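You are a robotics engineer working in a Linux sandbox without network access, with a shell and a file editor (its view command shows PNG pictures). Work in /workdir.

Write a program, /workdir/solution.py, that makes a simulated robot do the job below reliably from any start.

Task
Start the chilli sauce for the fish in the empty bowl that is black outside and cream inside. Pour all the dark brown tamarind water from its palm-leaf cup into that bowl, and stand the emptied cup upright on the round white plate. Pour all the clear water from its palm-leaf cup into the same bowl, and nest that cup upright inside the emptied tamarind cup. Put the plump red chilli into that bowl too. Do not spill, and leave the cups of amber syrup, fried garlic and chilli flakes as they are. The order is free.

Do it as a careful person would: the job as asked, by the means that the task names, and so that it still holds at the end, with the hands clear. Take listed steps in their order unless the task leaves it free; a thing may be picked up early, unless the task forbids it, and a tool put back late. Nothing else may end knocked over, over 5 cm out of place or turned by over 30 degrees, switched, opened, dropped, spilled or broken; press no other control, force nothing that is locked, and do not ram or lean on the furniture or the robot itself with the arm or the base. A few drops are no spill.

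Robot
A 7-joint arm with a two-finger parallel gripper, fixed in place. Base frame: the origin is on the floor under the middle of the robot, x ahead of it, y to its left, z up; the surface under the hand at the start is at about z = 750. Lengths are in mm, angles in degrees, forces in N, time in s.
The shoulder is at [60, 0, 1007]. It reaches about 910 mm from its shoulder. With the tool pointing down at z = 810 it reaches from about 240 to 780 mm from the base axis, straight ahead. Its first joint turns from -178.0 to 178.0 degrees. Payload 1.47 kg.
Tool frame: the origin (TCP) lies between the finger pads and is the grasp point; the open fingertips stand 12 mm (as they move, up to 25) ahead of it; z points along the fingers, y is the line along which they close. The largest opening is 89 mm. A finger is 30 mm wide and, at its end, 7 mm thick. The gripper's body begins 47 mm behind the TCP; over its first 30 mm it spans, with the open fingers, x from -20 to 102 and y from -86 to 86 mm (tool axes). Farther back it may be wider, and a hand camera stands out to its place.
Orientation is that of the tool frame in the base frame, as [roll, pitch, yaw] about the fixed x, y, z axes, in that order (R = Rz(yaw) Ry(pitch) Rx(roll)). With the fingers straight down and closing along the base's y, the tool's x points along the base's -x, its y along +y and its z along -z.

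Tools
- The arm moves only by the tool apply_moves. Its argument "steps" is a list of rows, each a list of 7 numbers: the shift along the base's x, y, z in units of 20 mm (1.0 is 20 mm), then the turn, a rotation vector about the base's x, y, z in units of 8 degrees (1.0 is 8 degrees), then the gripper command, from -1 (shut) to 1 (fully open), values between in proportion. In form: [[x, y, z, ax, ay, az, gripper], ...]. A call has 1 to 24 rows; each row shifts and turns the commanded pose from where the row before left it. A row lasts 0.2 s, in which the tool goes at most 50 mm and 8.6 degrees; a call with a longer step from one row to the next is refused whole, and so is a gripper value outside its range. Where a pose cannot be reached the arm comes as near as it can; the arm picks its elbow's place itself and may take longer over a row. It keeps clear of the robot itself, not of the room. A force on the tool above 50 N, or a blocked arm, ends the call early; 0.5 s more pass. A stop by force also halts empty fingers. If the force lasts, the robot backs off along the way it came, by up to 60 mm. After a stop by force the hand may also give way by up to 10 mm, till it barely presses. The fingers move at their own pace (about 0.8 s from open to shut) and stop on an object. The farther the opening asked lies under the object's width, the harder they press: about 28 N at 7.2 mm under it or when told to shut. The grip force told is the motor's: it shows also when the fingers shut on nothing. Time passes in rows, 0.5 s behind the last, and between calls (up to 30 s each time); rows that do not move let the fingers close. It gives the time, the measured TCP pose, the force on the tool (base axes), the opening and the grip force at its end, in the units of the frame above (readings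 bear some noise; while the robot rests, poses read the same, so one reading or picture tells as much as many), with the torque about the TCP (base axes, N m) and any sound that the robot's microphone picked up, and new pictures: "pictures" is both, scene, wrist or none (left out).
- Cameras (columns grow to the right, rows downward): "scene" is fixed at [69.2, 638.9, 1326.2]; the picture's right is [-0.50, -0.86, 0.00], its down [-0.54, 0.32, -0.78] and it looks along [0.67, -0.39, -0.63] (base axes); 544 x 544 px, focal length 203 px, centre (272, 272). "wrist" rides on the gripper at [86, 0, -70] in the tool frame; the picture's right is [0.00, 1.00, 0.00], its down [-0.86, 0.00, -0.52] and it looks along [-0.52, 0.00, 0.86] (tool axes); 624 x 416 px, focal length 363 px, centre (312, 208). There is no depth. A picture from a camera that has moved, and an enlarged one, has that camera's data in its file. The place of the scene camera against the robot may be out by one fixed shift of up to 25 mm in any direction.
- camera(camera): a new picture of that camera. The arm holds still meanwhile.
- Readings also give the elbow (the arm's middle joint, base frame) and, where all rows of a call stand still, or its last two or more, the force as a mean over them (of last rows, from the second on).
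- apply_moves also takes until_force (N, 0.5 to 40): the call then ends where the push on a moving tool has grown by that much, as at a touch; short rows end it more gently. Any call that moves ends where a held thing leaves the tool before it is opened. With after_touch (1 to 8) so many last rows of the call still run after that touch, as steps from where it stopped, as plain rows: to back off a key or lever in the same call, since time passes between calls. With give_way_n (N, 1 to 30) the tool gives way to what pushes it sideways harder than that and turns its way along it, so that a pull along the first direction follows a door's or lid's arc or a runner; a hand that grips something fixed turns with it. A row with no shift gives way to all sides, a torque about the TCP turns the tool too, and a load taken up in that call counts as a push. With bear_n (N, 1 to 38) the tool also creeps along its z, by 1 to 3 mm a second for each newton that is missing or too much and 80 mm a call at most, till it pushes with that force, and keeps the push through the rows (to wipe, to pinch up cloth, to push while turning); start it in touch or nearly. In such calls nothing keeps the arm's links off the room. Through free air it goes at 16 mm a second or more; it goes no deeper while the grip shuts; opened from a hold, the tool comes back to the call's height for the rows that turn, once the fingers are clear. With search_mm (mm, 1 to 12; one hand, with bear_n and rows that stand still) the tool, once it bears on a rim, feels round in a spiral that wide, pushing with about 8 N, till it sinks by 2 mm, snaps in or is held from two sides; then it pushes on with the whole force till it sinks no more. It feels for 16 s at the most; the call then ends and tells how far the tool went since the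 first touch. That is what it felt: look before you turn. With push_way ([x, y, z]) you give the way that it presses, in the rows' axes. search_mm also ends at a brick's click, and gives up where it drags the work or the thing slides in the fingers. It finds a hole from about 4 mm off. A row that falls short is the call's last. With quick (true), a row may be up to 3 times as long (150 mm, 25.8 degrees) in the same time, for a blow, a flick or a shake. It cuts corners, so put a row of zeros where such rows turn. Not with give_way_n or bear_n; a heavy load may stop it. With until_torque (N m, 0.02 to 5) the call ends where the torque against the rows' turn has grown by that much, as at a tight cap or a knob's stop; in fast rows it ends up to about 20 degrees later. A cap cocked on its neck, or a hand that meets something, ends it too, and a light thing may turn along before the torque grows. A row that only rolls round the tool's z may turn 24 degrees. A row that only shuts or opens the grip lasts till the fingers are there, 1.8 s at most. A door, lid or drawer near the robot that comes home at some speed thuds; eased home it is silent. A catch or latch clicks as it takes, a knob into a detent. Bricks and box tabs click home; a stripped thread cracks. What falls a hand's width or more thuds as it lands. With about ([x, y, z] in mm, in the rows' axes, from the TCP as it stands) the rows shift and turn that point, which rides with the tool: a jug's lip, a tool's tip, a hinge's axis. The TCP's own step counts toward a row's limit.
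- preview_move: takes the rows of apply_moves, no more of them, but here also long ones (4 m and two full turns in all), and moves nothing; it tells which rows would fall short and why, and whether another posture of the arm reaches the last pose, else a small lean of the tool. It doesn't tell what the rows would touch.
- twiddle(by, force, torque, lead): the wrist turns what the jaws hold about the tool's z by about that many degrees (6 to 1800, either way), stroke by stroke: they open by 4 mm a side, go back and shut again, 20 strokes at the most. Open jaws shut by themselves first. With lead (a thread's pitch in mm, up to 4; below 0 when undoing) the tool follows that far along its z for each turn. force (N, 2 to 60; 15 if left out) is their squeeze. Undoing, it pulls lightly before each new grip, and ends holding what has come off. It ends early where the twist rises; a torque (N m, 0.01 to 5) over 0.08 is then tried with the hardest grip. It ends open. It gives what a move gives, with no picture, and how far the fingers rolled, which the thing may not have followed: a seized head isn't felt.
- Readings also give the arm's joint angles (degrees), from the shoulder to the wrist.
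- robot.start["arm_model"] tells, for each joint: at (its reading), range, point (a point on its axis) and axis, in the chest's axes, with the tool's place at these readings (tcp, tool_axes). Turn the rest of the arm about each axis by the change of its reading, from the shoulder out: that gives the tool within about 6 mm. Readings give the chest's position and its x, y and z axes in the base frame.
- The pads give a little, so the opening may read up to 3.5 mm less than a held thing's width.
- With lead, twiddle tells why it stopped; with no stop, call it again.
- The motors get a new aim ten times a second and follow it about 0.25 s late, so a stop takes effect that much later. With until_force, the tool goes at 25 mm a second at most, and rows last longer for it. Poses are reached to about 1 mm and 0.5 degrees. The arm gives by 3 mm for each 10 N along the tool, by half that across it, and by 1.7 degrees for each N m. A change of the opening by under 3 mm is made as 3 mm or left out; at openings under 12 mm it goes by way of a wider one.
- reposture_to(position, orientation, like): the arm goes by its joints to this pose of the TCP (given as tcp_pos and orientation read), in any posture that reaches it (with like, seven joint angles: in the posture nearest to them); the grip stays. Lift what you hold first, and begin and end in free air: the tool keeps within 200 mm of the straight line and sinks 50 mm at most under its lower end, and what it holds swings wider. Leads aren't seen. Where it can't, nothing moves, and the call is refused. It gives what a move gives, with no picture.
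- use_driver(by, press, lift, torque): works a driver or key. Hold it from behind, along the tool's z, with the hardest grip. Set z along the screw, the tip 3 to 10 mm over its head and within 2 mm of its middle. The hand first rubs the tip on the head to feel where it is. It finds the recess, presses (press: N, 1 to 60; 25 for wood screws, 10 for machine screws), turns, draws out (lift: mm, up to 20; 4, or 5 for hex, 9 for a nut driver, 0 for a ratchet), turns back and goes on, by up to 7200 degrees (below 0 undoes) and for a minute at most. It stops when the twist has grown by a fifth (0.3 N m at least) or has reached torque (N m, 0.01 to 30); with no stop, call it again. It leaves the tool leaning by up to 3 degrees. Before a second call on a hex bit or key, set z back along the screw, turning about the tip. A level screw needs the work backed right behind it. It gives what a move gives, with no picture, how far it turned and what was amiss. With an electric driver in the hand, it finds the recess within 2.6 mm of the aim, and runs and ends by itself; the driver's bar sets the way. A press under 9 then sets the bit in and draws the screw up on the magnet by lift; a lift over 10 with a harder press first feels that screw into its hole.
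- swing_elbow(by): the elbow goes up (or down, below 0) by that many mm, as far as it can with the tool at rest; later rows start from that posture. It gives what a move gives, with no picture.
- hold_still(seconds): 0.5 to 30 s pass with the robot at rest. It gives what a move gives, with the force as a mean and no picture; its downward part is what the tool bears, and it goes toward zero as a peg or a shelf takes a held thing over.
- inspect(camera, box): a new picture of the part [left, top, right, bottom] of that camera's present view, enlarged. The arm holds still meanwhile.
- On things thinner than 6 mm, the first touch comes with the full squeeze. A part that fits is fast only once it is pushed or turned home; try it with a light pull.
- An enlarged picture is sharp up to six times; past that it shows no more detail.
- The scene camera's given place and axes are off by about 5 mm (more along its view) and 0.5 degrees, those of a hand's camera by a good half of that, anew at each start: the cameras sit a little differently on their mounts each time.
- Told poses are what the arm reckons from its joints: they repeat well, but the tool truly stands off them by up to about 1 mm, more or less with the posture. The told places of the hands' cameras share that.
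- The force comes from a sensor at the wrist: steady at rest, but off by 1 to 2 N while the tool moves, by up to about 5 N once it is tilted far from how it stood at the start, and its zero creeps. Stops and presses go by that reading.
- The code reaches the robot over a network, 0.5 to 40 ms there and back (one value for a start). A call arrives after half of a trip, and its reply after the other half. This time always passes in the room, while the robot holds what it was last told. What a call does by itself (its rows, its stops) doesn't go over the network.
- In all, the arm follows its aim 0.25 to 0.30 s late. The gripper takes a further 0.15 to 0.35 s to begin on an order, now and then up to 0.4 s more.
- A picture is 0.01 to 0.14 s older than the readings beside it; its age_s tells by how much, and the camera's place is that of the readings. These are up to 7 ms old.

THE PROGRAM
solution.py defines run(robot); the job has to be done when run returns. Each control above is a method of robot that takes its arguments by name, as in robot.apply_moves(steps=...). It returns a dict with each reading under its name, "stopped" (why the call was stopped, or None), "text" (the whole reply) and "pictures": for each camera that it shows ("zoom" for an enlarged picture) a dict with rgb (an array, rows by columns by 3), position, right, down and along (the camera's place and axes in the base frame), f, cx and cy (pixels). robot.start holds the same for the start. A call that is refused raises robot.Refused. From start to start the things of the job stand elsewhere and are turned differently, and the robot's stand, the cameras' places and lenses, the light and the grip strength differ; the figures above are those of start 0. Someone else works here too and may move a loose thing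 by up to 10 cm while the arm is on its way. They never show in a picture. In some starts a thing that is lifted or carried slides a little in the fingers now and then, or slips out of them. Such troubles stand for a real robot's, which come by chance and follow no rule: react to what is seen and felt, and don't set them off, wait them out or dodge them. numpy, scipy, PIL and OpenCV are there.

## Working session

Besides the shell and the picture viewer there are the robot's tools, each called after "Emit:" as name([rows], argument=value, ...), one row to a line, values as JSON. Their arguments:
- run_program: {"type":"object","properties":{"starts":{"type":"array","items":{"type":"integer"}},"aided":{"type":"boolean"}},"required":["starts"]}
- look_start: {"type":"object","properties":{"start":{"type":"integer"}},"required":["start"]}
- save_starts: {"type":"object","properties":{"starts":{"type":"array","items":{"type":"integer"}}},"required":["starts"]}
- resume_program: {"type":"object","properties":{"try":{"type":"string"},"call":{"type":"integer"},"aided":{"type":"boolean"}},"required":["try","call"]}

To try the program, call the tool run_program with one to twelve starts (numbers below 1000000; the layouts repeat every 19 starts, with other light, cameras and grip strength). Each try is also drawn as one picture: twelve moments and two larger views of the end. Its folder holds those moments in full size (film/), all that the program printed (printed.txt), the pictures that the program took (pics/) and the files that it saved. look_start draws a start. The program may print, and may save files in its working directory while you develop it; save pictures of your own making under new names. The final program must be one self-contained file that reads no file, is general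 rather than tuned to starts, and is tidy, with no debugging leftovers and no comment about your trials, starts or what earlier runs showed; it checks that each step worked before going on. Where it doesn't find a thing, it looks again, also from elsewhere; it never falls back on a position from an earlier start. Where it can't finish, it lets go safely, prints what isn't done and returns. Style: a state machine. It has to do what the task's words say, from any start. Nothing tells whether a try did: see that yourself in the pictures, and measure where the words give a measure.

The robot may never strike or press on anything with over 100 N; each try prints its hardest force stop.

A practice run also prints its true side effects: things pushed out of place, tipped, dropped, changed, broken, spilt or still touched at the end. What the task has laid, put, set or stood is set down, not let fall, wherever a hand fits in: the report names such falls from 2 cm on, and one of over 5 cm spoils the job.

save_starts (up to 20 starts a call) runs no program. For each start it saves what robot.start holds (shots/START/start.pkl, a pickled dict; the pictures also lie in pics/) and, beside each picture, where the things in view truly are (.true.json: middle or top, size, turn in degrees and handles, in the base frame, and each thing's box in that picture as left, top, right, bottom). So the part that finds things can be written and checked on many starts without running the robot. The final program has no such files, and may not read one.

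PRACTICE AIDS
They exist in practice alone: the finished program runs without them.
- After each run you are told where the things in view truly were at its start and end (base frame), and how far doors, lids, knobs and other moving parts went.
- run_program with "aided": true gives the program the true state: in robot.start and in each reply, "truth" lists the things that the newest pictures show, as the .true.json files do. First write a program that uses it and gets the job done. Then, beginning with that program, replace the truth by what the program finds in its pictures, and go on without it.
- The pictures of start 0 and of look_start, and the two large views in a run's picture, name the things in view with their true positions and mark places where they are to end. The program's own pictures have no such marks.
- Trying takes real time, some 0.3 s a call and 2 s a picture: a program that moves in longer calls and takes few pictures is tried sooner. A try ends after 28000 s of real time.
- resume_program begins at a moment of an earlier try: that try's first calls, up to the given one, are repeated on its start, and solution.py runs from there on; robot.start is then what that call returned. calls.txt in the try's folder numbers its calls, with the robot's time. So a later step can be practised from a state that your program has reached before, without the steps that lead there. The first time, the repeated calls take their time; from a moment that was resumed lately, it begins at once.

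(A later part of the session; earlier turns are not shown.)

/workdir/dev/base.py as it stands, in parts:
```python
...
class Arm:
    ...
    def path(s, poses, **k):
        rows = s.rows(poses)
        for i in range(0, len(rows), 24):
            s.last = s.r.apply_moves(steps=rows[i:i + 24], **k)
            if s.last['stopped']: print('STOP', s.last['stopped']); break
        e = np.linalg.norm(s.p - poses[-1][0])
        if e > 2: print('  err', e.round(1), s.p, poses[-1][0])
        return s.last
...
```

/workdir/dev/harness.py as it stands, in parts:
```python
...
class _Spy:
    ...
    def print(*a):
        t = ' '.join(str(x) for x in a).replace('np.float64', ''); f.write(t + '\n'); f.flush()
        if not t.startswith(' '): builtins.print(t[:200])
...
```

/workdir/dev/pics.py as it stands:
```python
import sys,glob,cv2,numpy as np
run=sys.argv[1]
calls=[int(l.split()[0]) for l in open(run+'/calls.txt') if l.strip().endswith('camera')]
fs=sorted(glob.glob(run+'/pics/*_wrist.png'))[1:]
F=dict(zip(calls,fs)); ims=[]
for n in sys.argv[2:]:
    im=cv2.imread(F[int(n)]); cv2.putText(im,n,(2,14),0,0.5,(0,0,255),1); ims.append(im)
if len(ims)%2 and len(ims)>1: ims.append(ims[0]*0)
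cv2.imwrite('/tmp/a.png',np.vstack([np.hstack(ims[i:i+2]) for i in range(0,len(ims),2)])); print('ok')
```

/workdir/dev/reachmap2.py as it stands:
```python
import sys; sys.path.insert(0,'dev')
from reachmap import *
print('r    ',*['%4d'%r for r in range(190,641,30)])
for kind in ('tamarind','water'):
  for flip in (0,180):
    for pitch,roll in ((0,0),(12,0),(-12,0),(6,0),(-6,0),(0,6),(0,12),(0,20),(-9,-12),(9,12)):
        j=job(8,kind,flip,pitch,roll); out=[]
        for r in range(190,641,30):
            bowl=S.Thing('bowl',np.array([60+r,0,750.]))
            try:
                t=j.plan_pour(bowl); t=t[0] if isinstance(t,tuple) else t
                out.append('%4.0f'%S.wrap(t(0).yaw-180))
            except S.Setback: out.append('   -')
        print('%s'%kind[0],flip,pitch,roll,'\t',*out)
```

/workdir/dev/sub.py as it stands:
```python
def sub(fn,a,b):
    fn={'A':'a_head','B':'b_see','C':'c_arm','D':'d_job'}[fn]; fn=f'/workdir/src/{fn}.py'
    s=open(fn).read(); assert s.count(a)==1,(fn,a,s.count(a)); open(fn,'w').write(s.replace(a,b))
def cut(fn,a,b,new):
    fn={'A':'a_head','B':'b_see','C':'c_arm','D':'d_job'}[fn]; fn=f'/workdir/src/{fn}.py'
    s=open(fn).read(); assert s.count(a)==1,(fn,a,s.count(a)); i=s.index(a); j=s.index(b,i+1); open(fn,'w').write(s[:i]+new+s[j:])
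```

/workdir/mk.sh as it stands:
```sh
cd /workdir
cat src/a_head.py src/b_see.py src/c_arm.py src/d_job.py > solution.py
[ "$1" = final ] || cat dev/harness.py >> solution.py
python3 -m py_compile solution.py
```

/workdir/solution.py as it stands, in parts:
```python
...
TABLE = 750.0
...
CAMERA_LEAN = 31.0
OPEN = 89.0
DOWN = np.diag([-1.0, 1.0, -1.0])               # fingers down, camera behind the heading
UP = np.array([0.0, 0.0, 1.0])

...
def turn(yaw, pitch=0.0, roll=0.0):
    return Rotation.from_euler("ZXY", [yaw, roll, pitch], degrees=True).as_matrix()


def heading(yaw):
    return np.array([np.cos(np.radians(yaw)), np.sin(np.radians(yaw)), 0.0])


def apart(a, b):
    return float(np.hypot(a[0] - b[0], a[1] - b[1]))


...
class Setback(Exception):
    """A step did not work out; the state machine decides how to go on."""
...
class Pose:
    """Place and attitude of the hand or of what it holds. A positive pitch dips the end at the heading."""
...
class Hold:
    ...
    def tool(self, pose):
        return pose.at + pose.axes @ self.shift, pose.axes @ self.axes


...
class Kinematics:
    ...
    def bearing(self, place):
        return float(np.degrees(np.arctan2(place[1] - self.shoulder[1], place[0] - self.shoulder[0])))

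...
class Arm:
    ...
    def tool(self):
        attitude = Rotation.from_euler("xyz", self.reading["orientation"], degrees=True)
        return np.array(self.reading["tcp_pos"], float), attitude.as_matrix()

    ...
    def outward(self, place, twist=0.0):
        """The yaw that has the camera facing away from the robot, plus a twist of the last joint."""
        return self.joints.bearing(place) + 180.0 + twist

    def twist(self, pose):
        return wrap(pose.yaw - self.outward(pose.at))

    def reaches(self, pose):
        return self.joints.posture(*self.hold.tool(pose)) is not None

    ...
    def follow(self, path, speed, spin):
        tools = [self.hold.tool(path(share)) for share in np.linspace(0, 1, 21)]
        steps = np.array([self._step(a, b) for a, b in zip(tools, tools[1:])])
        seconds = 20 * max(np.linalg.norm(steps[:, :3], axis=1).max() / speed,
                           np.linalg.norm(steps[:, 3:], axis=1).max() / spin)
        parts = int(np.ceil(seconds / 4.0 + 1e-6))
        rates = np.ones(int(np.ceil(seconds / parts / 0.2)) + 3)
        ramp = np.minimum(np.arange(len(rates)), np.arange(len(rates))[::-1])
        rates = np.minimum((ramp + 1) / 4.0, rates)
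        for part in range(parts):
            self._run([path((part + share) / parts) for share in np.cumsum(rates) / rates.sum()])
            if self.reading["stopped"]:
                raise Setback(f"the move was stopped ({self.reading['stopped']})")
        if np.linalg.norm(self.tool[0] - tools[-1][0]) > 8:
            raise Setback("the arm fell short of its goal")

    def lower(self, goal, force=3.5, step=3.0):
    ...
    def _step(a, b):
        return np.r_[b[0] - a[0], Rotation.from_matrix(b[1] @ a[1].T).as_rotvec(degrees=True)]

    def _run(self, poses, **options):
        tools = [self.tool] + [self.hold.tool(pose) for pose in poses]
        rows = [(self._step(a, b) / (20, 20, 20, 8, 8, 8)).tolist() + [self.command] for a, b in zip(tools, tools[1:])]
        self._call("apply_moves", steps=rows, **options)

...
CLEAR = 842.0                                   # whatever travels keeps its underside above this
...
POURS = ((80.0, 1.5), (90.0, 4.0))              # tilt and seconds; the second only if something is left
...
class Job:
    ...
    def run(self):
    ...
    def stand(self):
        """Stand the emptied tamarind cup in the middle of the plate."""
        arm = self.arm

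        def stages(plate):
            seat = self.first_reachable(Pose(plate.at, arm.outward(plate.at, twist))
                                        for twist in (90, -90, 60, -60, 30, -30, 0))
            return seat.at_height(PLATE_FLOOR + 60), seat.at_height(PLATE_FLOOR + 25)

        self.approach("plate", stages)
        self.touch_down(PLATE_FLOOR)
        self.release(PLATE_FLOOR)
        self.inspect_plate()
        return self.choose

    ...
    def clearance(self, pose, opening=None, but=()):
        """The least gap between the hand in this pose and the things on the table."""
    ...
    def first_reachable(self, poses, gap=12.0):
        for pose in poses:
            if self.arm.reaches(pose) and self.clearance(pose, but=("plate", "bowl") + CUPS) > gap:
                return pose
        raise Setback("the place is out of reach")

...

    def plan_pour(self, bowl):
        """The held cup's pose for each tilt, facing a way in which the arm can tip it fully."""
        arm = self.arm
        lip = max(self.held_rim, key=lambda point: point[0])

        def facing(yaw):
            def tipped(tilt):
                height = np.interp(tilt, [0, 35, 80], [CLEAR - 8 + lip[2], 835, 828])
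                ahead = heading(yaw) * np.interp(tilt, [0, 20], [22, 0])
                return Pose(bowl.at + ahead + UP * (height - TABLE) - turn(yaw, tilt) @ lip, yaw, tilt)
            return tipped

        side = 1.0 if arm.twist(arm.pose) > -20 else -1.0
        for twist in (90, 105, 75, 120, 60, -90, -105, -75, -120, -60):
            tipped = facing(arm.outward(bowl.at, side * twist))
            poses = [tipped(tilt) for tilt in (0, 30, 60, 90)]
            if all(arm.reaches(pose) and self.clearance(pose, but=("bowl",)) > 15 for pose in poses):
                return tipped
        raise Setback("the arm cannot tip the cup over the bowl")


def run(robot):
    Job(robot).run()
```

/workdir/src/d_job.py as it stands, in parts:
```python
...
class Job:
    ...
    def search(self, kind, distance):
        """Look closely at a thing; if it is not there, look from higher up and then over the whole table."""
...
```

```bash
cd /workdir && python3 - <<'E'
import sys; sys.path.insert(0,'dev')
from sub import *
sub('C','''            self._run([path((part + share) / parts) for share in np.cumsum(rates) / rates.sum()])
            if self.reading["stopped"]:
                raise Setback(f"the move was stopped ({self.reading['stopped']})")
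        if np.linalg.norm(self.tool[0] - tools[-1][0]) > 8:
            raise Setback("the arm fell short of its goal")
''','''            poses = [path((part + share) / parts) for share in np.cumsum(rates) / rates.sum()]
            self._run(poses)
            if self.reading["stopped"]:
                raise Setback(f"the move was stopped ({self.reading['stopped']})")
            short = self._step(self.tool, self.hold.tool(poses[-1]))
            if np.linalg.norm(short[:3]) > 8 or np.linalg.norm(short[3:]) > 6:
                raise Setback("the arm fell short of its goal")
''')
sub('C','''    def twist(self, pose):
''','''    def handier(self, place, play):
        """The place, shifted by up to play if it is awkwardly near to the robot or far from it."""
        radius = apart(place, self.joints.shoulder)
        return place + heading(self.joints.bearing(place)) * np.clip(np.clip(radius, *HANDY) - radius, -play, play)

    def twist(self, pose):
''')
sub('A','''OPEN = 89.0
''','''OPEN = 89.0
HANDY = (255.0, 675.0)                          # distances from the shoulder's axis at which the hand turns freely
''')
sub('D','''        """Stand the emptied tamarind cup in the middle of the plate."""''','''        """Stand the emptied tamarind cup on the flat middle of the plate."""''')
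sub('D','''            seat = self.first_reachable(Pose(plate.at, arm.outward(plate.at, twist))
''','''            seat = self.first_reachable(Pose(arm.handier(plate.at, 25.0), arm.outward(plate.at, twist))
''')
cut('D','''    def plan_pour(self, bowl):''','''def run(robot):''','''    def plan_pour(self, bowl):
        """The held cup's pose for each tilt, facing a way in which the arm can tip it as far as possible."""
        arm = self.arm
        lip = max(self.held_rim, key=lambda point: point[0])
        aim = arm.handier(bowl.at, 18.0)

        def facing(yaw, most):
            def tipped(tilt):
                tilt = min(tilt, most)
                height = np.interp(tilt, [0, 35, 80], [CLEAR - 8 + lip[2], 835, 828])
                ahead = heading(yaw) * np.interp(tilt, [0, 20], [22, 0])
                return Pose(aim + ahead + UP * (height - TABLE) - turn(yaw, tilt) @ lip, yaw, tilt)
            return tipped

        side = 1.0 if arm.twist(arm.pose) > -20 else -1.0
        for most, _ in reversed(POURS):
            for twist in (90, 105, 75, 120, 60, -90, -105, -75, -120, -60):
                tipped = facing(arm.outward(aim, side * twist), most)
                poses = [tipped(tilt) for tilt in (0, 30, 60, most)]
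                if all(arm.reaches(pose) and self.clearance(pose, but=("bowl",)) > 15 for pose in poses):
                    return tipped
        raise Setback("the arm cannot tip the cup over the bowl")


''')
E
sh mk.sh final && diff dev/final_v2.py solution.py; sed -i 's/range(190,641,30)/range(190,341,10)/g' dev/reachmap2.py; python3 dev/reachmap2.py
```

```text
19a20
> HANDY = (255.0, 675.0)                          # distances from the shoulder's axis at which the hand turns freely
640a642,646
>     def handier(self, place, play):
>         """The place, shifted by up to play if it is awkwardly near to the robot or far from it."""
>         radius = apart(place, self.joints.shoulder)
>         return place + heading(self.joints.bearing(place)) * np.clip(np.clip(radius, *HANDY) - radius, -play, play)
> 
677c683,684
<             self._run([path((part + share) / parts) for share in np.cumsum(rates) / rates.sum()])
---
>             poses = [path((part + share) / parts) for share in np.cumsum(rates) / rates.sum()]
>             self._run(poses)
680,681c687,689
<         if np.linalg.norm(self.tool[0] - tools[-1][0]) > 8:
<             raise Setback("the arm fell short of its goal")
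---
>             short = self._step(self.tool, self.hold.tool(poses[-1]))
>             if np.linalg.norm(short[:3]) > 8 or np.linalg.norm(short[3:]) > 6:
>                 raise Setback("the arm fell short of its goal")
934c942
<         """Stand the emptied tamarind cup in the middle of the plate."""
---
>         """Stand the emptied tamarind cup on the flat middle of the plate."""
938c946
<             seat = self.first_reachable(Pose(plate.at, arm.outward(plate.at, twist))
---
>             seat = self.first_reachable(Pose(arm.handier(plate.at, 25.0), arm.outward(plate.at, twist))
1278c1286
<         """The held cup's pose for each tilt, facing a way in which the arm can tip it fully."""
---
>         """The held cup's pose for each tilt, facing a way in which the arm can tip it as far as possible."""
1280a1289
>         aim = arm.handier(bowl.at, 18.0)
1282c1291
<         def facing(yaw):
---
>         def facing(yaw, most):
1283a1293
>                 tilt = min(tilt, most)
1286c1296
<                 return Pose(bowl.at + ahead + UP * (height - TABLE) - turn(yaw, tilt) @ lip, yaw, tilt)
---
>                 return Pose(aim + ahead + UP * (height - TABLE) - turn(yaw, tilt) @ lip, yaw, tilt)
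1290,1294c1300,1305
<         for twist in (90, 105, 75, 120, 60, -90, -105, -75, -120, -60):
<             tipped = facing(arm.outward(bowl.at, side * twist))
<             poses = [tipped(tilt) for tilt in (0, 30, 60, 90)]
<             if all(arm.reaches(pose) and self.clearance(pose, but=("bowl",)) > 15 for pose in poses):
<                 return tipped
---
>         for most, _ in reversed(POURS):
>             for twist in (90, 105, 75, 120, 60, -90, -105, -75, -120, -60):
>                 tipped = facing(arm.outward(aim, side * twist), most)
>                 poses = [tipped(tilt) for tilt in (0, 30, 60, most)]
>                 if all(arm.reaches(pose) and self.clearance(pose, but=("bowl",)) > 15 for pose in poses):
>                     return tipped
r      190  200  210  220  230  240  250  260  270  280  290  300  310  320  330  340
t 0 0 0 	    -   90  105   90   90   90   90   90   90   90   90   90   90   90   90   90
t 0 12 0 	    -    -    -  105  105  120  120  105  105  105  105   90   90   90   90   90
t 0 -12 0 	    -   90   90   90   90   90   90   90   90   90   90   90   90   90   90   90
t 0 6 0 	    -   90   90  120  105  105  105  105   90   90   90   90   90   90   90   90
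t 0 -6 0 	    -   90   90   90   90   90   90   90   90   90   90   90   90   90   90   90
t 0 0 6 	  -90  -90  -90  -90   90   90   90   90   90   90   90   90   90   90   90   90
t 0 0 12 	  -90  -90  -90  -90  -90  -90  -90  -90  -90   90   90   90   90   90   90   90
t 0 0 20 	  -90  -90  -90  -90  -90  -90  -90  -90  -90  -90  -90  -90  -90   90   90   90
t 0 -9 -12 	   90   90   90   90   90   90   90   90   90   90   90   90   90   90   90   90
t 0 9 12 	  -90  -90  -90  -90 -105  -90  -90  120  120  105  105  105  105   90   90   90
t 180 0 0 	    -   90  105  105   90   90   90   90   90   90   90   90   90   90   90   90
t 180 12 0 	    -    -    -    -  105  120  120  120  105  105  105   90   90   90   90   90
t 180 -12 0 	    -    -   90   90   90   90   90   90   90   90   90   90   90   90   90   90
t 180 6 0 	    -  105   90   90  105  105  105  105  105   90   90   90   90   90   90   90
t 180 -6 0 	    -   90   90   90   90   90   90   90   90   90   90   90   90   90   90   90
t 180 0 6 	  -90  -90 -105  -90  -90   90   90   90   90   90   90   90   90   90   90   90
t 180 0 12 	  -90  -90  -90  -90  -90  -90  -90  -90  -90   90   90   90   90   90   90   90
t 180 0 20 	  -90  -90  -90  -90  -90  -90  -90  -90  -90  -90  -90  -90  -90   90   90   90
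t 180 -9 -12 	   90   90   90   90   90   90   90   90   90   90   90   90   90   90   90   90
t 180 9 12 	  -90  -90  -90  -90 -105 -105 -105  120  120  120  105  105  105  105   90   90
w 0 0 0 	    -   90  105  105   90   90   90   90   90   90   90   90   90   90   90   90
w 0 12 0 	    -    -    -  120  105  120  120  120  105  105  105   90   90   90   90   90
w 0 -12 0 	    -   90   90   90   90   90   90   90   90   90   90   90   90   90   90   90
w 0 6 0 	    -  105   90   90  105  105  105  105  105   90   90   90   90   90   90   90
w 0 -6 0 	    -   90   90   90   90   90   90   90   90   90   90   90   90   90   90   90
w 0 0 6 	  -90  -90 -105  -90  -90   90   90   90   90   90   90   90   90   90   90   90
w 0 0 12 	  -90  -90  -90  -90  -90  -90  -90  -90  -90   90   90   90   90   90   90   90
w 0 0 20 	  -90  -90  -90  -90  -90  -90  -90  -90  -90  -90  -90  -90  -90   90   90   90
w 0 -9 -12 	   90   90   90   90   90   90   90   90   90   90   90   90   90   90   90   90
w 0 9 12 	  -90  -90  -90  -90 -105  120  120  120  120  105  105  105  105  105   90   90
w 180 0 0 	    -   90   90  105   90   90   90   90   90   90   90   90   90   90   90   90
w 180 12 0 	    -    -    -    -  105  105  105  120  120  105  105  105   90   90   90   90
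w 180 -12 0 	    -    -   90   90   90   90   90   90   90   90   90   90   90   90   90   90
w 180 6 0 	    -    -  105   90  120  105  105  105  105   90   90   90   90   90   90   90
w 180 -6 0 	    -   90   90   90   90   90   90   90   90   90   90   90   90   90   90   90
w 180 0 6 	  -90  -90 -105  -90  -90  105  105   90   90   90   90   90   90   90   90   90
w 180 0 12 	  -90  -90  -90  -90  -90  -90  -90  -90  -90   90   90   90   90   90   90   90
w 180 0 20 	  -90  -90  -90  -90  -90  -90  -90  -90  -90  -90  -90  -90  -90   90   90   90
w 180 -9 -12 	   90   90   90   90   90   90   90   90   90   90   90   90   90   90   90   90
w 180 9 12 	  -90  -90  -90  -90  -90 -105 -105 -105  120  120  105  105  105  105  105   90
```

```bash
cd /workdir && python3 - <<'E'
import json,glob,numpy as np
for s in range(19):
    for f in glob.glob(f'shots/{s}/pics/*scene.true.json'):
        for t in json.load(open(f))['things']:
            if t['name']=='side plate' and np.hypot(t['centre'][0]-60,t['centre'][1])>650: print(s,t['centre'])
E
sh mk.sh
```

```text
7 [408.0, 607.0, 760.0]
11 [473.0, 538.0, 760.0]
16 [492.0, 531.0, 760.0]
```

Emit:
run_program(starts=[8,27,46,7,26,11,16,1])

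```text
start 8: the program ran to its end; ended at 233 s after 142 calls; force stops 0; side effects: none; picture: runs/062_start8/film.png
truly, at the start (base frame, mm): tamarind cup middle [582.0, 274.0, 772.0], turned 2.0 degrees; cereal bowl middle [273.0, -92.0, 784.0], turned 97.0 degrees; side plate middle [359.0, 317.0, 760.0], turned -43.0 degrees; water cup middle [605.0, 148.0, 774.0], turned 16.0 degrees; plump red chilli middle [395.0, -233.0, 759.0], turned 138.0 degrees; cap middle [637.0, 571.0, 1034.0], turned -90.0 degrees
truly, at the end (base frame, mm): tamarind cup middle [354.0, 317.0, 778.0], turned 136.0 degrees; cereal bowl middle [271.0, -90.0, 784.0], turned 99.0 degrees; side plate middle [359.0, 317.0, 760.0], turned -43.0 degrees; water cup middle [354.0, 316.0, 786.0], turned 136.0 degrees; plump red chilli middle [267.0, -91.0, 771.0], turned 147.0 degrees; palm syrup cup middle [662.0, 4.0, 770.0], turned -110.0 degrees

start 27: the program ran to its end; ended at 295 s after 200 calls; force stops 0; side effects: none; picture: runs/062_start27/film.png
truly, at the start (base frame, mm): tamarind cup middle [582.0, 274.0, 772.0], turned 2.0 degrees; cereal bowl middle [273.0, -92.0, 784.0], turned 97.0 degrees; side plate middle [359.0, 317.0, 760.0], turned -43.0 degrees; water cup middle [605.0, 148.0, 774.0], turned 16.0 degrees; plump red chilli middle [395.0, -233.0, 759.0], turned 138.0 degrees; cap middle [637.0, 571.0, 1034.0], turned -90.0 degrees
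truly, at the end (base frame, mm): tamarind cup middle [361.0, 321.0, 778.0], turned 137.0 degrees; cereal bowl middle [272.0, -90.0, 784.0], turned 98.0 degrees; side plate middle [359.0, 317.0, 760.0], turned -43.0 degrees; water cup middle [361.0, 320.0, 786.0], turned 137.0 degrees; plump red chilli middle [262.0, -89.0, 772.0], turned 83.0 degrees; palm syrup cup middle [662.0, 4.0, 770.0], turned -110.0 degrees
stand: the plate cannot be found
check: the plate cannot be found
check: the plate cannot be found
nest: the plate cannot be found

start 46: the program ran to its end; ended at 231 s after 143 calls; force stops 0; side effects: none; picture: runs/062_start46/film.png
truly, at the start (base frame, mm): tamarind cup middle [582.0, 274.0, 772.0], turned 2.0 degrees; cereal bowl middle [273.0, -92.0, 784.0], turned 97.0 degrees; side plate middle [359.0, 317.0, 760.0], turned -43.0 degrees; water cup middle [605.0, 148.0, 774.0], turned 16.0 degrees; plump red chilli middle [395.0, -233.0, 759.0], turned 138.0 degrees; cap middle [637.0, 571.0, 1034.0], turned -90.0 degrees
truly, at the end (base frame, mm): tamarind cup middle [360.0, 319.0, 778.0], turned 138.0 degrees; cereal bowl middle [273.0, -92.0, 784.0], turned 98.0 degrees; side plate middle [359.0, 317.0, 760.0], turned -43.0 degrees; water cup middle [360.0, 319.0, 786.0], turned 138.0 degrees; plump red chilli middle [279.0, -89.0, 772.0], turned 97.0 degrees; palm syrup cup middle [662.0, 4.0, 770.0], turned -110.0 degrees; cap middle [637.0, 571.0, 1034.0], turned -90.0 degrees

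start 7: the program ran to its end; ended at 224 s after 138 calls; force stops 0; side effects: none; picture: runs/062_start7/film.png
truly, at the start (base frame, mm): tamarind cup middle [466.0, 355.0, 772.0], turned -86.0 degrees; cereal bowl middle [457.0, 150.0, 784.0], turned -71.0 degrees; side plate middle [408.0, 607.0, 760.0], turned -106.0 degrees; water cup middle [618.0, 197.0, 774.0], turned -122.0 degrees; plump red chilli middle [561.0, -148.0, 759.0], turned -118.0 degrees; palm syrup cup middle [662.0, 54.0, 770.0], turned -110.0 degrees
truly, at the end (base frame, mm): tamarind cup middle [396.0, 586.0, 778.0], turned -28.0 degrees; cereal bowl middle [456.0, 150.0, 784.0], turned -70.0 degrees; side plate middle [408.0, 607.0, 760.0], turned -106.0 degrees; water cup middle [395.0, 586.0, 786.0], turned -28.0 degrees; plump red chilli middle [454.0, 147.0, 771.0], turned -161.0 degrees; palm syrup cup middle [662.0, 54.0, 770.0], turned -110.0 degrees

start 26: the program ran to its end; ended at 236 s after 147 calls; force stops 0; side effects: none; picture: runs/062_start26/film.png
truly, at the start (base frame, mm): tamarind cup middle [466.0, 355.0, 772.0], turned -86.0 degrees; cereal bowl middle [457.0, 150.0, 784.0], turned -71.0 degrees; side plate middle [408.0, 607.0, 760.0], turned -106.0 degrees; water cup middle [618.0, 197.0, 774.0], turned -122.0 degrees; plump red chilli middle [561.0, -148.0, 759.0], turned -118.0 degrees
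truly, at the end (base frame, mm): tamarind cup middle [397.0, 590.0, 778.0], turned -27.0 degrees; cereal bowl middle [456.0, 149.0, 784.0], turned -72.0 degrees; side plate middle [408.0, 607.0, 760.0], turned -106.0 degrees; water cup middle [397.0, 590.0, 786.0], turned -27.0 degrees; plump red chilli middle [453.0, 146.0, 771.0], turned -163.0 degrees; palm syrup cup middle [662.0, 54.0, 770.0], turned -110.0 degrees

start 11: the program ran to its end; ended at 233 s after 151 calls; force stops 0; side effects: none; picture: runs/062_start11/film.png
truly, at the start (base frame, mm): tamarind cup middle [622.0, 344.0, 772.0], turned -124.0 degrees; cereal bowl middle [345.0, 179.0, 784.0], turned -176.0 degrees; side plate middle [473.0, 538.0, 760.0], turned 92.0 degrees; water cup middle [597.0, 61.0, 774.0], turned 86.0 degrees; plump red chilli middle [346.0, -114.0, 759.0], turned 15.0 degrees
truly, at the end (base frame, mm): tamarind cup middle [475.0, 534.0, 778.0], turned -38.0 degrees; cereal bowl middle [345.0, 179.0, 784.0], turned -176.0 degrees; side plate middle [473.0, 538.0, 760.0], turned 92.0 degrees; water cup middle [474.0, 535.0, 786.0], turned -39.0 degrees; plump red chilli middle [349.0, 178.0, 772.0], turned 40.0 degrees; palm syrup cup middle [712.0, 54.0, 770.0], turned -110.0 degrees

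start 16: the program ran to its end; ended at 218 s after 139 calls; force stops 0; side effects: none; picture: runs/062_start16/film.png
truly, at the start (base frame, mm): tamarind cup middle [459.0, 210.0, 772.0], turned -173.0 degrees; cereal bowl middle [449.0, 13.0, 784.0], turned 94.0 degrees; side plate middle [492.0, 531.0, 760.0], turned 98.0 degrees; water cup middle [608.0, 141.0, 774.0], turned -175.0 degrees; plump red chilli middle [554.0, -182.0, 759.0], turned -130.0 degrees
truly, at the end (base frame, mm): tamarind cup middle [484.0, 527.0, 778.0], turned -38.0 degrees; cereal bowl middle [448.0, 13.0, 784.0], turned 94.0 degrees; side plate middle [492.0, 531.0, 760.0], turned 98.0 degrees; water cup middle [484.0, 528.0, 786.0], turned -38.0 degrees; plump red chilli middle [446.0, 14.0, 772.0], turned 160.0 degrees; cap middle [687.0, 521.0, 1034.0], turned -90.0 degrees; garlic cup middle [676.0, 370.0, 770.0], turned 28.0 degrees; palm syrup cup middle [712.0, -46.0, 770.0], turned -110.0 degrees

start 1: the program ran to its end; ended at 214 s after 137 calls; force stops 0; side effects: water cup tipped; picture: runs/062_start1/film.png
truly, at the start (base frame, mm): tamarind cup middle [620.0, 214.0, 772.0], turned 5.0 degrees; cereal bowl middle [321.0, -62.0, 784.0], turned -139.0 degrees; side plate middle [405.0, 219.0, 760.0], turned 116.0 degrees; water cup middle [542.0, 16.0, 774.0], turned 175.0 degrees; plump red chilli middle [592.0, -196.0, 759.0], turned -3.0 degrees; cap middle [637.0, 521.0, 1034.0], turned -90.0 degrees; fish sauce bottle middle [637.0, 521.0, 895.0], turned -90.0 degrees; garlic cup middle [625.0, 370.0, 770.0], turned 28.0 degrees
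truly, at the end (base frame, mm): tamarind cup middle [406.0, 221.0, 778.0], turned 122.0 degrees; cereal bowl middle [321.0, -62.0, 784.0], turned -139.0 degrees; side plate middle [405.0, 219.0, 760.0], turned 116.0 degrees; water cup middle [397.0, 234.0, 803.0], turned 128.0 degrees; plump red chilli middle [323.0, -63.0, 772.0], turned -6.0 degrees; cap middle [637.0, 521.0, 1034.0], turned -90.0 degrees; garlic cup middle [625.0, 370.0, 770.0], turned 28.0 degrees; palm syrup cup middle [662.0, -46.0, 770.0], turned -110.0 degrees; small banana leaf middle [772.0, 255.0, 771.0], its own corners [[714.0, 347.0, 775.0], [714.0, 170.0, 774.0], [828.0, 165.0, 770.0], [838.0, 341.0, 770.0]], 100% lying open
Not done: the water cup was not seen to come to rest upright.
```

```bash
cd /workdir && tail -42 runs/062_start1/log.txt; awk '$1>105{printf "%s:%s:%s ", $1,$2,substr($4,1,3)}' runs/062_start1/calls.txt; echo; echo; cat runs/062_start27/log.txt | cut -c1-110
```

```text
  holds_liquid 55 False
 > stand tamarind call 55 t 95.1 J [24.2, -37.9, -34.1, 164.3, -26.5, 51.4, -63.3]
  sight_again 58 plate 0.98 0.42 0.5
  sight_again 60 plate 0.94 0.31 0.4
  touch_down 61 -0.4
  likeness 65 3:0.97
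  spot 69 plate 0.99 1.00
  gap_share 69 0.06 sup 0.97
 > choose tamarind call 69 t 113.9 J [47.1, -19.8, -14.0, 141.1, -6.3, 47.6, 4.8]
 > pick water call 69 t 113.9 J [47.1, -19.8, -14.0, 141.1, -6.3, 47.6, 4.8]
  spot 72 water 0.93 1.00
  spot 75 water 0.89 1.00
  sight_again 77 water 0.93 1.00 1.1
 > pour water call 82 t 129.7 J [29.9, 10.8, -28.8, 122.4, 7.2, 48.4, 2.2]
  sight_again 84 bowl 0.99 0.56 1.9
  sight_again 86 bowl 0.98 0.46 0.7
  holds_liquid 91 False
 > park water call 91 t 151.5 J [23.2, -37.1, -33.2, 163.4, -25.1, 52.1, -64.9]
  touch_down 96 -0.3
  likeness 100 3:0.89
 > choose water call 102 t 168.1 J [38.7, 3.9, -32.0, 136.6, 3.5, 40.6, -2.8]
 > pick water call 102 t 168.1 J [38.7, 3.9, -32.0, 136.6, 3.5, 40.6, -2.8]
  spot 105 water 0.92 1.00
  spot 107 water 0.89 1.00
  sight_again 109 water 0.90 1.00 0.2
 > nest water call 114 t 181.6 J [37.1, -3.3, -30.0, 134.0, -2.4, 48.9, 1.1]
  sight_again 116 tamarind 0.96 0.56 0.2
  sight_again 118 tamarind 0.95 0.47 0.5
  likeness 119 1:0.56
  likeness 122 1:0.53
  touch_down 123 1.3
  likeness 127 3:0.12
  spot 131 plate 0.99 1.00
  gap_share 131 0.40 sup 0.77
 > choose water call 131 t 204.5 J [50.6, -20.3, -17.3, 141.2, -8.1, 47.7, 6.2]
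 > check None call 131 t 204.5 J [50.6, -20.3, -17.3, 141.2, -8.1, 47.7, 6.2]
  spot 133 bowl 0.99 1.00
  chilli_shows_in 133 True
  spot 135 plate 0.99 1.00
  gap_share 135 0.43 sup 0.78
 > retire None call 135 t 210.3 J [49.3, -19.7, -15.7, 140.6, -7.6, 48.2, 6.0]
Not done: the water cup was not seen to come to rest upright.
106:172.5:app 107:172.6:cam 108:174.2:app 109:174.3:cam 110:176.4:app 111:177.8:app 112:179.0:app 113:179.0:cam 114:181.6:app 115:184.6:app 116:184.6:cam 117:186.2:app 118:186.2:cam 119:186.3:cam 120:189.3:app 121:194.1:app 122:194.2:cam 123:195.2:app 124:195.2:cam 125:196.8:app 126:197.9:app 127:198.0:cam 128:199.8:app 129:200.9:app 130:204.5:app 131:204.6:cam 132:207.4:app 133:207.5:cam 134:210.3:app 135:210.3:cam 136:211.9:app 137:214.0:app 

 > survey None call 0 t 0.0 J [51.6, -8.0, 1.4, 94.6, 0.1, 93.3, -127.1]
 > choose None call 8 t 11.9 J [21.5, -39.8, -35.6, 122.8, -17.0, 60.6, -9.0]
 > pick chilli call 8 t 11.9 J [21.5, -39.8, -35.6, 122.8, -17.0, 60.6, -9.0]
  spot 11 chilli 1.00 0.95
  spot 14 chilli 1.00 0.95
  sight_again 16 chilli 1.00 0.95 0.7
 > lay_chilli chilli call 23 t 37.0 J [14.4, -2.2, -49.9, 135.8, -2.4, 45.6, 8.4]
  sight_again 25 bowl 0.85 0.73 2.3
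  sight_again 27 bowl 0.81 0.69 0.2
  spot 33 bowl 0.93 0.81
  chilli_shows_in 33 True
 > choose chilli call 33 t 51.2 J [6.9, -51.1, -27.0, 159.9, -22.1, 69.4, 20.6]
 > pick tamarind call 33 t 51.2 J [6.9, -51.1, -27.0, 159.9, -22.1, 69.4, 20.6]
  spot 36 tamarind 0.94 1.00
  spot 39 tamarind 0.92 1.00
  sight_again 41 tamarind 0.92 1.00 0.2
 > pour tamarind call 46 t 70.4 J [44.2, 29.9, -19.7, 95.1, 11.5, 56.9, 17.5]
  sight_again 49 bowl 0.94 0.60 1.5
  sight_again 51 bowl 0.98 0.41 1.6
  holds_liquid 56 False
 > stand tamarind call 56 t 95.1 J [0.9, -42.1, -33.3, 166.7, -27.3, 54.0, 104.4]
  sight_again 60 plate 0.87 0.46 1.1
  sight_again 62 plate 0.80 0.42 0.6
  touch_down 63 -0.6
  likeness 67 3:0.97
  spot 71 NONE plate
  spot 73 plate 0.92 1.00
  spot 75 NONE plate
  spot 77 plate 0.92 1.00
  spot 79 NONE plate
  spot 81 plate 0.91 1.00
stand: the plate cannot be found
 > check tamarind call 82 t 129.4 J [90.3, -22.9, -36.7, 122.9, -17.2, 62.1, 13.1]
  spot 84 bowl 0.89 1.00
  chilli_shows_in 84 True
  spot 86 NONE plate
  spot 88 plate 0.91 1.00
  spot 90 NONE plate
  spot 92 plate 0.92 1.00
  spot 94 NONE plate
  spot 96 plate 0.92 1.00
check: the plate cannot be found
 > check tamarind call 97 t 147.4 J [96.7, -24.8, -41.5, 122.5, -20.8, 63.2, 16.3]
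  spot 99 bowl 0.89 1.00
  chilli_shows_in 99 True
  spot 101 NONE plate
  spot 103 plate 0.92 1.00
  spot 105 NONE plate
  spot 107 plate 0.91 1.00
  spot 109 NONE plate
  spot 111 plate 0.92 1.00
check: the plate cannot be found
 > check tamarind call 112 t 165.4 J [103.6, -27.4, -46.6, 122.1, -24.6, 64.6, 19.3]
  spot 114 bowl 0.90 1.00
  chilli_shows_in 114 True
  spot 116 NONE plate
  spot 118 plate 0.90 1.00
  spot 120 plate 0.88 1.00
  gap_share 120 0.00 sup 0.92
 > choose tamarind call 120 t 176.9 J [106.2, -31.3, -54.6, 139.6, -36.1, 50.0, 27.2]
 > pick water call 120 t 176.9 J [106.2, -31.3, -54.6, 139.6, -36.1, 50.0, 27.2]
  spot 123 water 0.87 1.00
  spot 126 water 0.75 1.00
  sight_again 128 water 0.68 1.00 0.4
 > pour water call 133 t 193.0 J [146.5, -41.1, -118.5, 99.4, -40.0, 64.4, 26.0]
  sight_again 135 bowl 0.91 0.63 1.0
  sight_again 137 bowl 0.96 0.48 1.1
  holds_liquid 142 False
 > park water call 142 t 215.9 J [37.9, -62.3, -56.8, 163.7, -51.2, 71.9, -43.6]
  touch_down 147 -0.3
  likeness 151 3:0.92
 > choose water call 153 t 234.0 J [149.0, -25.3, -121.7, 121.3, -29.2, 48.7, 20.5]
 > pick water call 153 t 234.0 J [149.0, -25.3, -121.7, 121.3, -29.2, 48.7, 20.5]
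  spot 157 water 0.89 1.00
  spot 159 water 0.87 1.00
  sight_again 161 water 0.85 1.00 0.3
 > nest water call 166 t 248.8 J [84.0, 18.7, -63.6, 119.1, 21.0, 54.3, -17.1]
  sight_again 168 tamarind 0.96 0.54 1.7
  sight_again 170 tamarind 0.96 0.47 0.5
  likeness 171 1:0.66
  likeness 174 1:0.66
  touch_down 175 0.4
  likeness 179 3:0.97
  spot 183 NONE plate
  spot 185 plate 0.93 1.00
  spot 187 NONE plate
  spot 189 plate 0.93 1.00
  spot 191 NONE plate
  spot 193 plate 0.94 1.00
nest: the plate cannot be found
 > check water call 194 t 282.7 J [80.7, -20.5, -28.9, 122.9, -12.8, 61.2, 10.0]
  spot 196 bowl 0.90 1.00
  chilli_shows_in 196 True
  spot 198 plate 0.87 1.00
  gap_share 198 0.51 sup 0.97
 > retire water call 198 t 290.6 J [83.7, -21.7, -35.2, 141.1, -18.6, 43.9, 13.9]
```

```bash
cd /workdir && python3 dev/pics.py runs/062_start1 113 119 122 124 127 131 && cp /tmp/a.png /tmp/a1.png && python3 dev/pics.py runs/062_start27 71 73 84 128 && cp /tmp/a.png /tmp/a2.png; python3 - <<'E'
import pickle,numpy as np
L=pickle.load(open('/workdir/runs/062_start1/log.pkl','rb'))
for l in L:
    if 109<=l['n']<=128: r=l['reply']; print(l['n'],l['name'],r['tcp_pos'],r['orientation'],r['contact_force'],r['ft_torque'],r['width'],r['grasp_force'],(r.get('stopped') or '')[:30], l['hold'][0].round(1))
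E
```

```text
ok
okTraceback (most recent call last):
  File "<stdin>", line 4, in <module>
KeyError: 'tcp_pos'
```

View /tmp/a1.png

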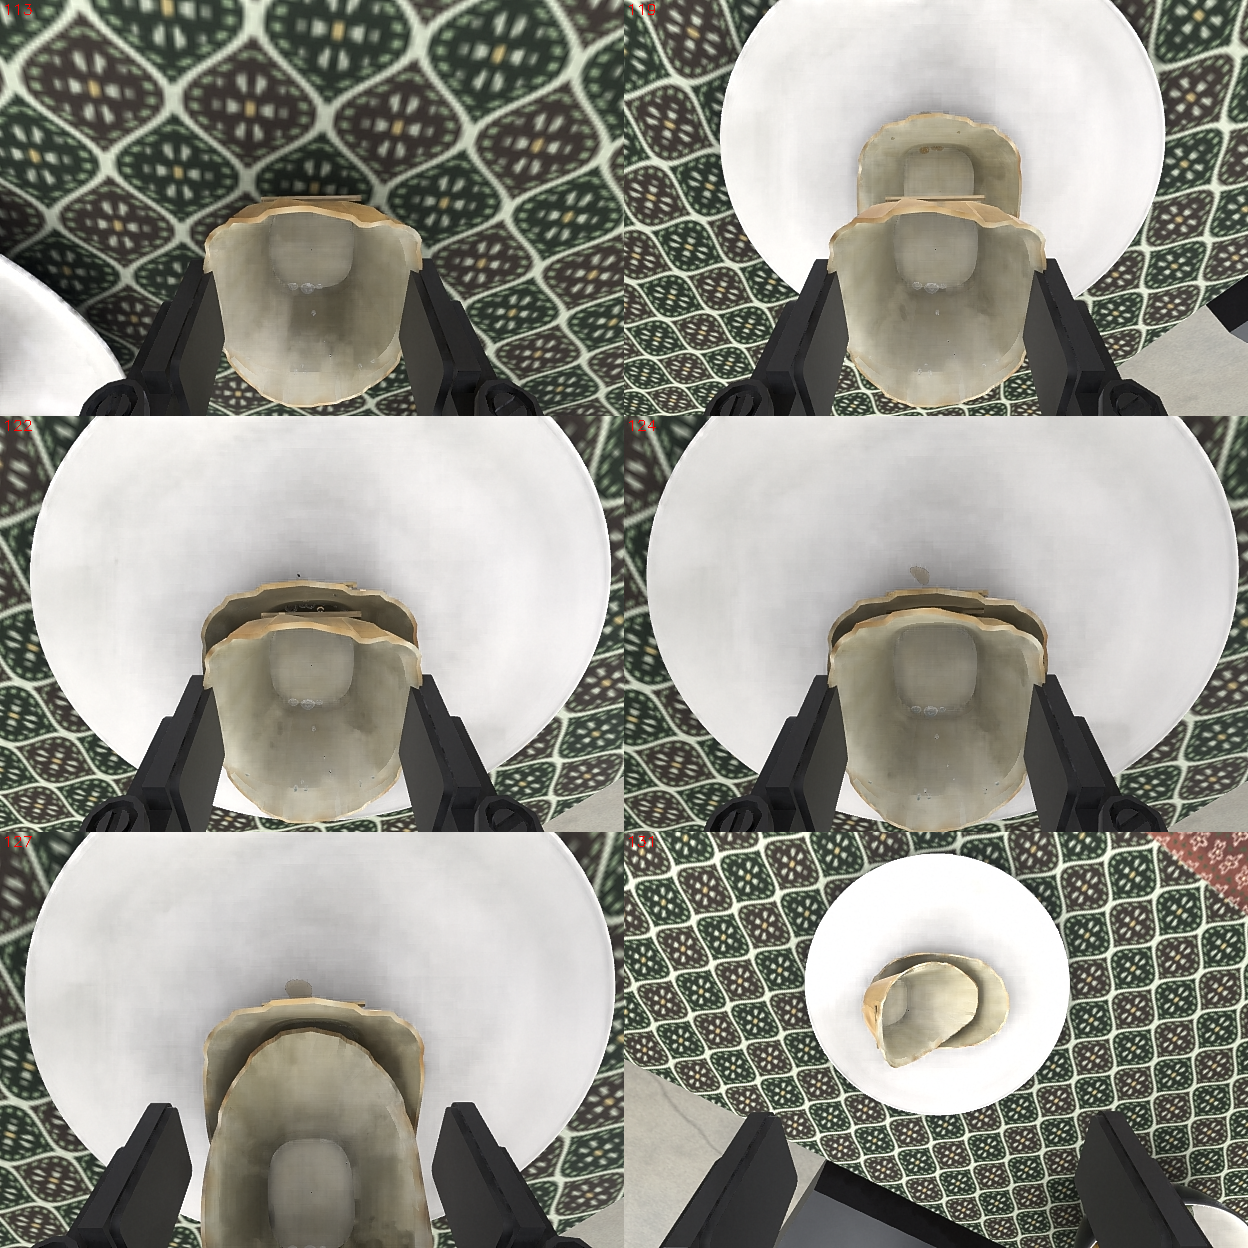

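View /tmp/a2.png

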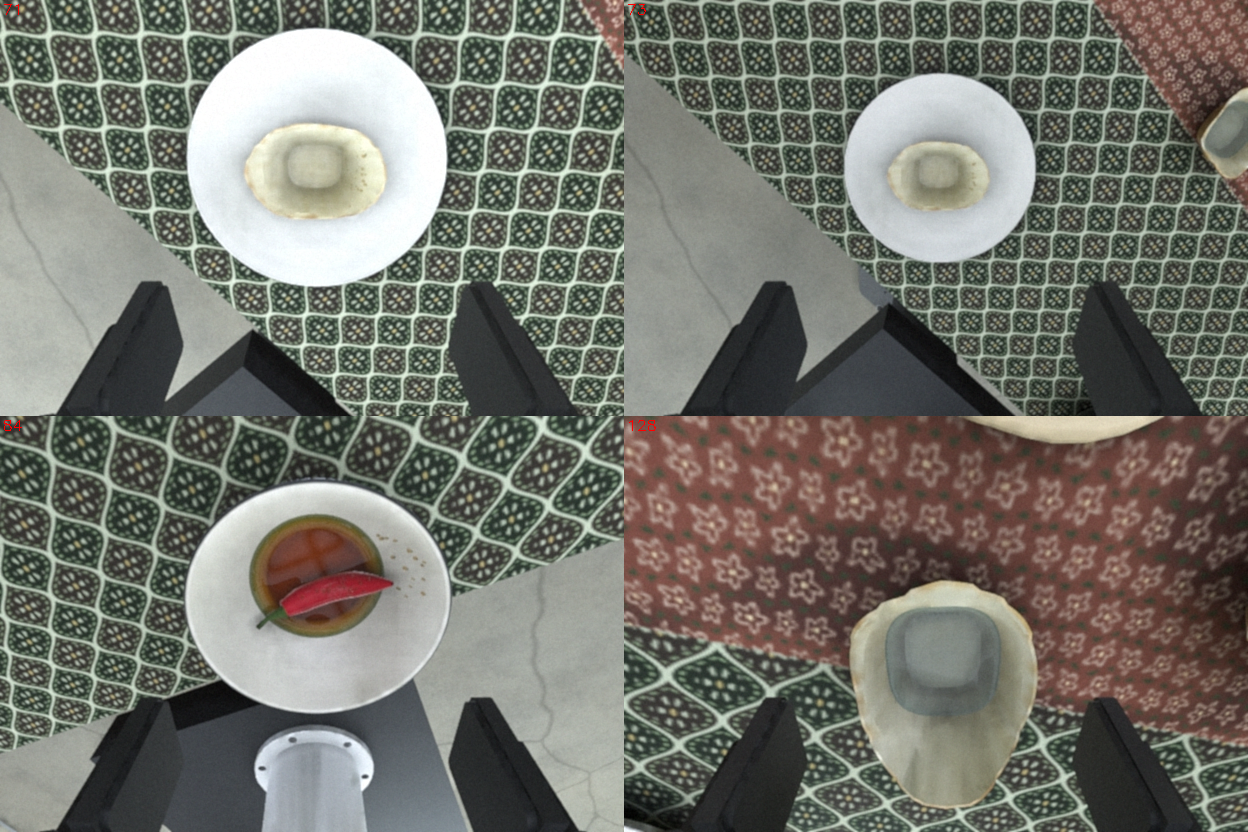

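```bash
cd /workdir && python3 - <<'E'
import pickle,numpy as np,glob,re
L=pickle.load(open('/workdir/runs/062_start1/log.pkl','rb'))
for l in L:
    if 109<=l['n']<=128 and l['name']!='camera': r=l['reply']; print(l['n'],l['name'],r['tcp_pos'],r['orientation'],r['contact_force'],r['ft_torque'],r['width'],r['grasp_force'],(r.get('stopped') or '')[:30], l['hold'][0].round(1))
rows=[]
for f in sorted(glob.glob('runs/*/log.txt')):
    t=open(f).read()
    for blk in t.split('\n > ')[1:]:
        if blk.startswith('nest'):
            m=re.search(r'touch_down \d+ (\S+)',blk); k=re.search(r'likeness \d+ 3:(\S+)',blk)
            if m: rows.append((float(m.group(1)),k and float(k.group(1)),f.split('/')[1]))
rows.sort(key=lambda r:r[0]); print(len(rows)); print([(a,b) for a,b,c in rows]); print([r for r in rows if r[1] is not None and r[1]<0.7])
for f in sorted(glob.glob('runs/062*/log.pkl')): print(f,pickle.load(open(f,'rb'))[-1]['err'].round(2))
E
```

```text
110 apply_moves [479.4, 50.6, 795.8] [179.9, 0.0, 7.6] [-0.1, -0.3, -0.2] [0.03, -0.02, 0.01] 88.8 0.2  [0. 0. 0.]
111 apply_moves [479.4, 50.6, 795.8] [179.9, 0.0, 7.6] [-0.3, -0.4, -0.1] [0.05, -0.05, 0.01] 64.8 0.1  [0. 0. 0.]
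112 apply_moves [479.4, 50.6, 796.0] [179.9, 0.0, 7.6] [-0.1, -0.6, 0.4] [0.04, -0.01, 0.01] 59.2 27.4  [0. 0. 0.]
114 apply_moves [479.3, 50.8, 888.3] [179.9, 0.0, 7.6] [-0.4, -0.7, -0.4] [0.1, -0.07, -0.01] 59.2 28.0  [ 0.4 -0.  46. ]
115 apply_moves [405.5, 222.1, 882.3] [-179.9, -0.1, -57.2] [0.0, -0.5, 0.2] [0.08, 0.0, 0.01] 59.2 28.2  [ 0.4 -0.  46. ]
117 apply_moves [406.2, 221.6, 852.5] [-179.9, -0.1, -57.7] [-0.2, -0.7, 0.1] [0.1, -0.05, 0.01] 59.2 28.0  [ 0.4 -0.  46. ]
120 apply_moves [406.2, 221.3, 816.9] [-179.9, -0.1, -57.7] [-0.4, -0.5, 0.1] [0.06, -0.06, 0.0] 59.2 27.6  [ 0.4 -0.  46. ]
121 apply_moves [406.2, 221.8, 811.2] [179.8, 0.2, -57.7] [-0.1, -0.6, 0.0] [0.09, -0.01, 0.0] 59.2 28.3  [ 0.4 -0.  46. ]
123 apply_moves [405.9, 221.7, 809.0] [179.7, 0.2, -57.7] [-0.5, -0.8, -0.3] [0.12, -0.07, 0.0] 59.2 28.0 stopped in row 2: the force on [ 0.4 -0.  46. ]
125 apply_moves [406.2, 221.8, 809.1] [179.8, 0.2, -57.7] [-0.5, -0.7, 0.1] [0.11, -0.07, 0.0] 62.9 0.1  [0. 0. 0.]
126 apply_moves [406.2, 221.8, 809.1] [179.8, 0.2, -57.7] [-0.5, -0.5, -0.1] [0.07, -0.08, 0.0] 78.8 0.0  [0. 0. 0.]
128 apply_moves [405.9, 221.9, 869.5] [179.8, 0.2, -57.7] [-0.2, -0.7, -0.3] [0.1, -0.04, 0.0] 78.8 0.1  [0. 0. 0.]
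22
[(-0.3, 0.95), (-0.1, 0.94), (-0.1, 0.94), (-0.1, 0.97), (0.0, 0.97), (0.0, 0.94), (0.0, 0.93), (0.0, 0.97), (0.0, 0.96), (0.0, 0.91), (0.1, 0.93), (0.1, 0.94), (0.1, 0.97), (0.1, 0.96), (0.2, 0.94), (0.3, 0.95), (0.3, 0.94), (0.3, 0.92), (0.4, 0.88), (0.4, 0.97), (0.6, 0.92), (1.3, 0.12)]
[(1.3, 0.12, '062_start1')]
runs/062_start1/log.pkl [ 0.42 -0.38  3.96 -0.23  0.13 -0.24]
runs/062_start11/log.pkl [ 1.31  0.39  3.39 -0.13 -0.4   0.24]
runs/062_start16/log.pkl [ 0.93 -0.57  0.72  0.03  0.01  0.11]
runs/062_start26/log.pkl [-0.29 -2.65 -2.57  0.01 -0.31 -0.13]
runs/062_start27/log.pkl [-1.15 -3.16 -3.89  0.08  0.15  0.05]
runs/062_start46/log.pkl [ 0.25 -1.28 -3.85  0.   -0.18  0.12]
runs/062_start7/log.pkl [ 0.4  -2.52  3.49  0.15 -0.08  0.09]
runs/062_start8/log.pkl [ 1.73  1.49 -3.42  0.21 -0.19 -0.16]
```

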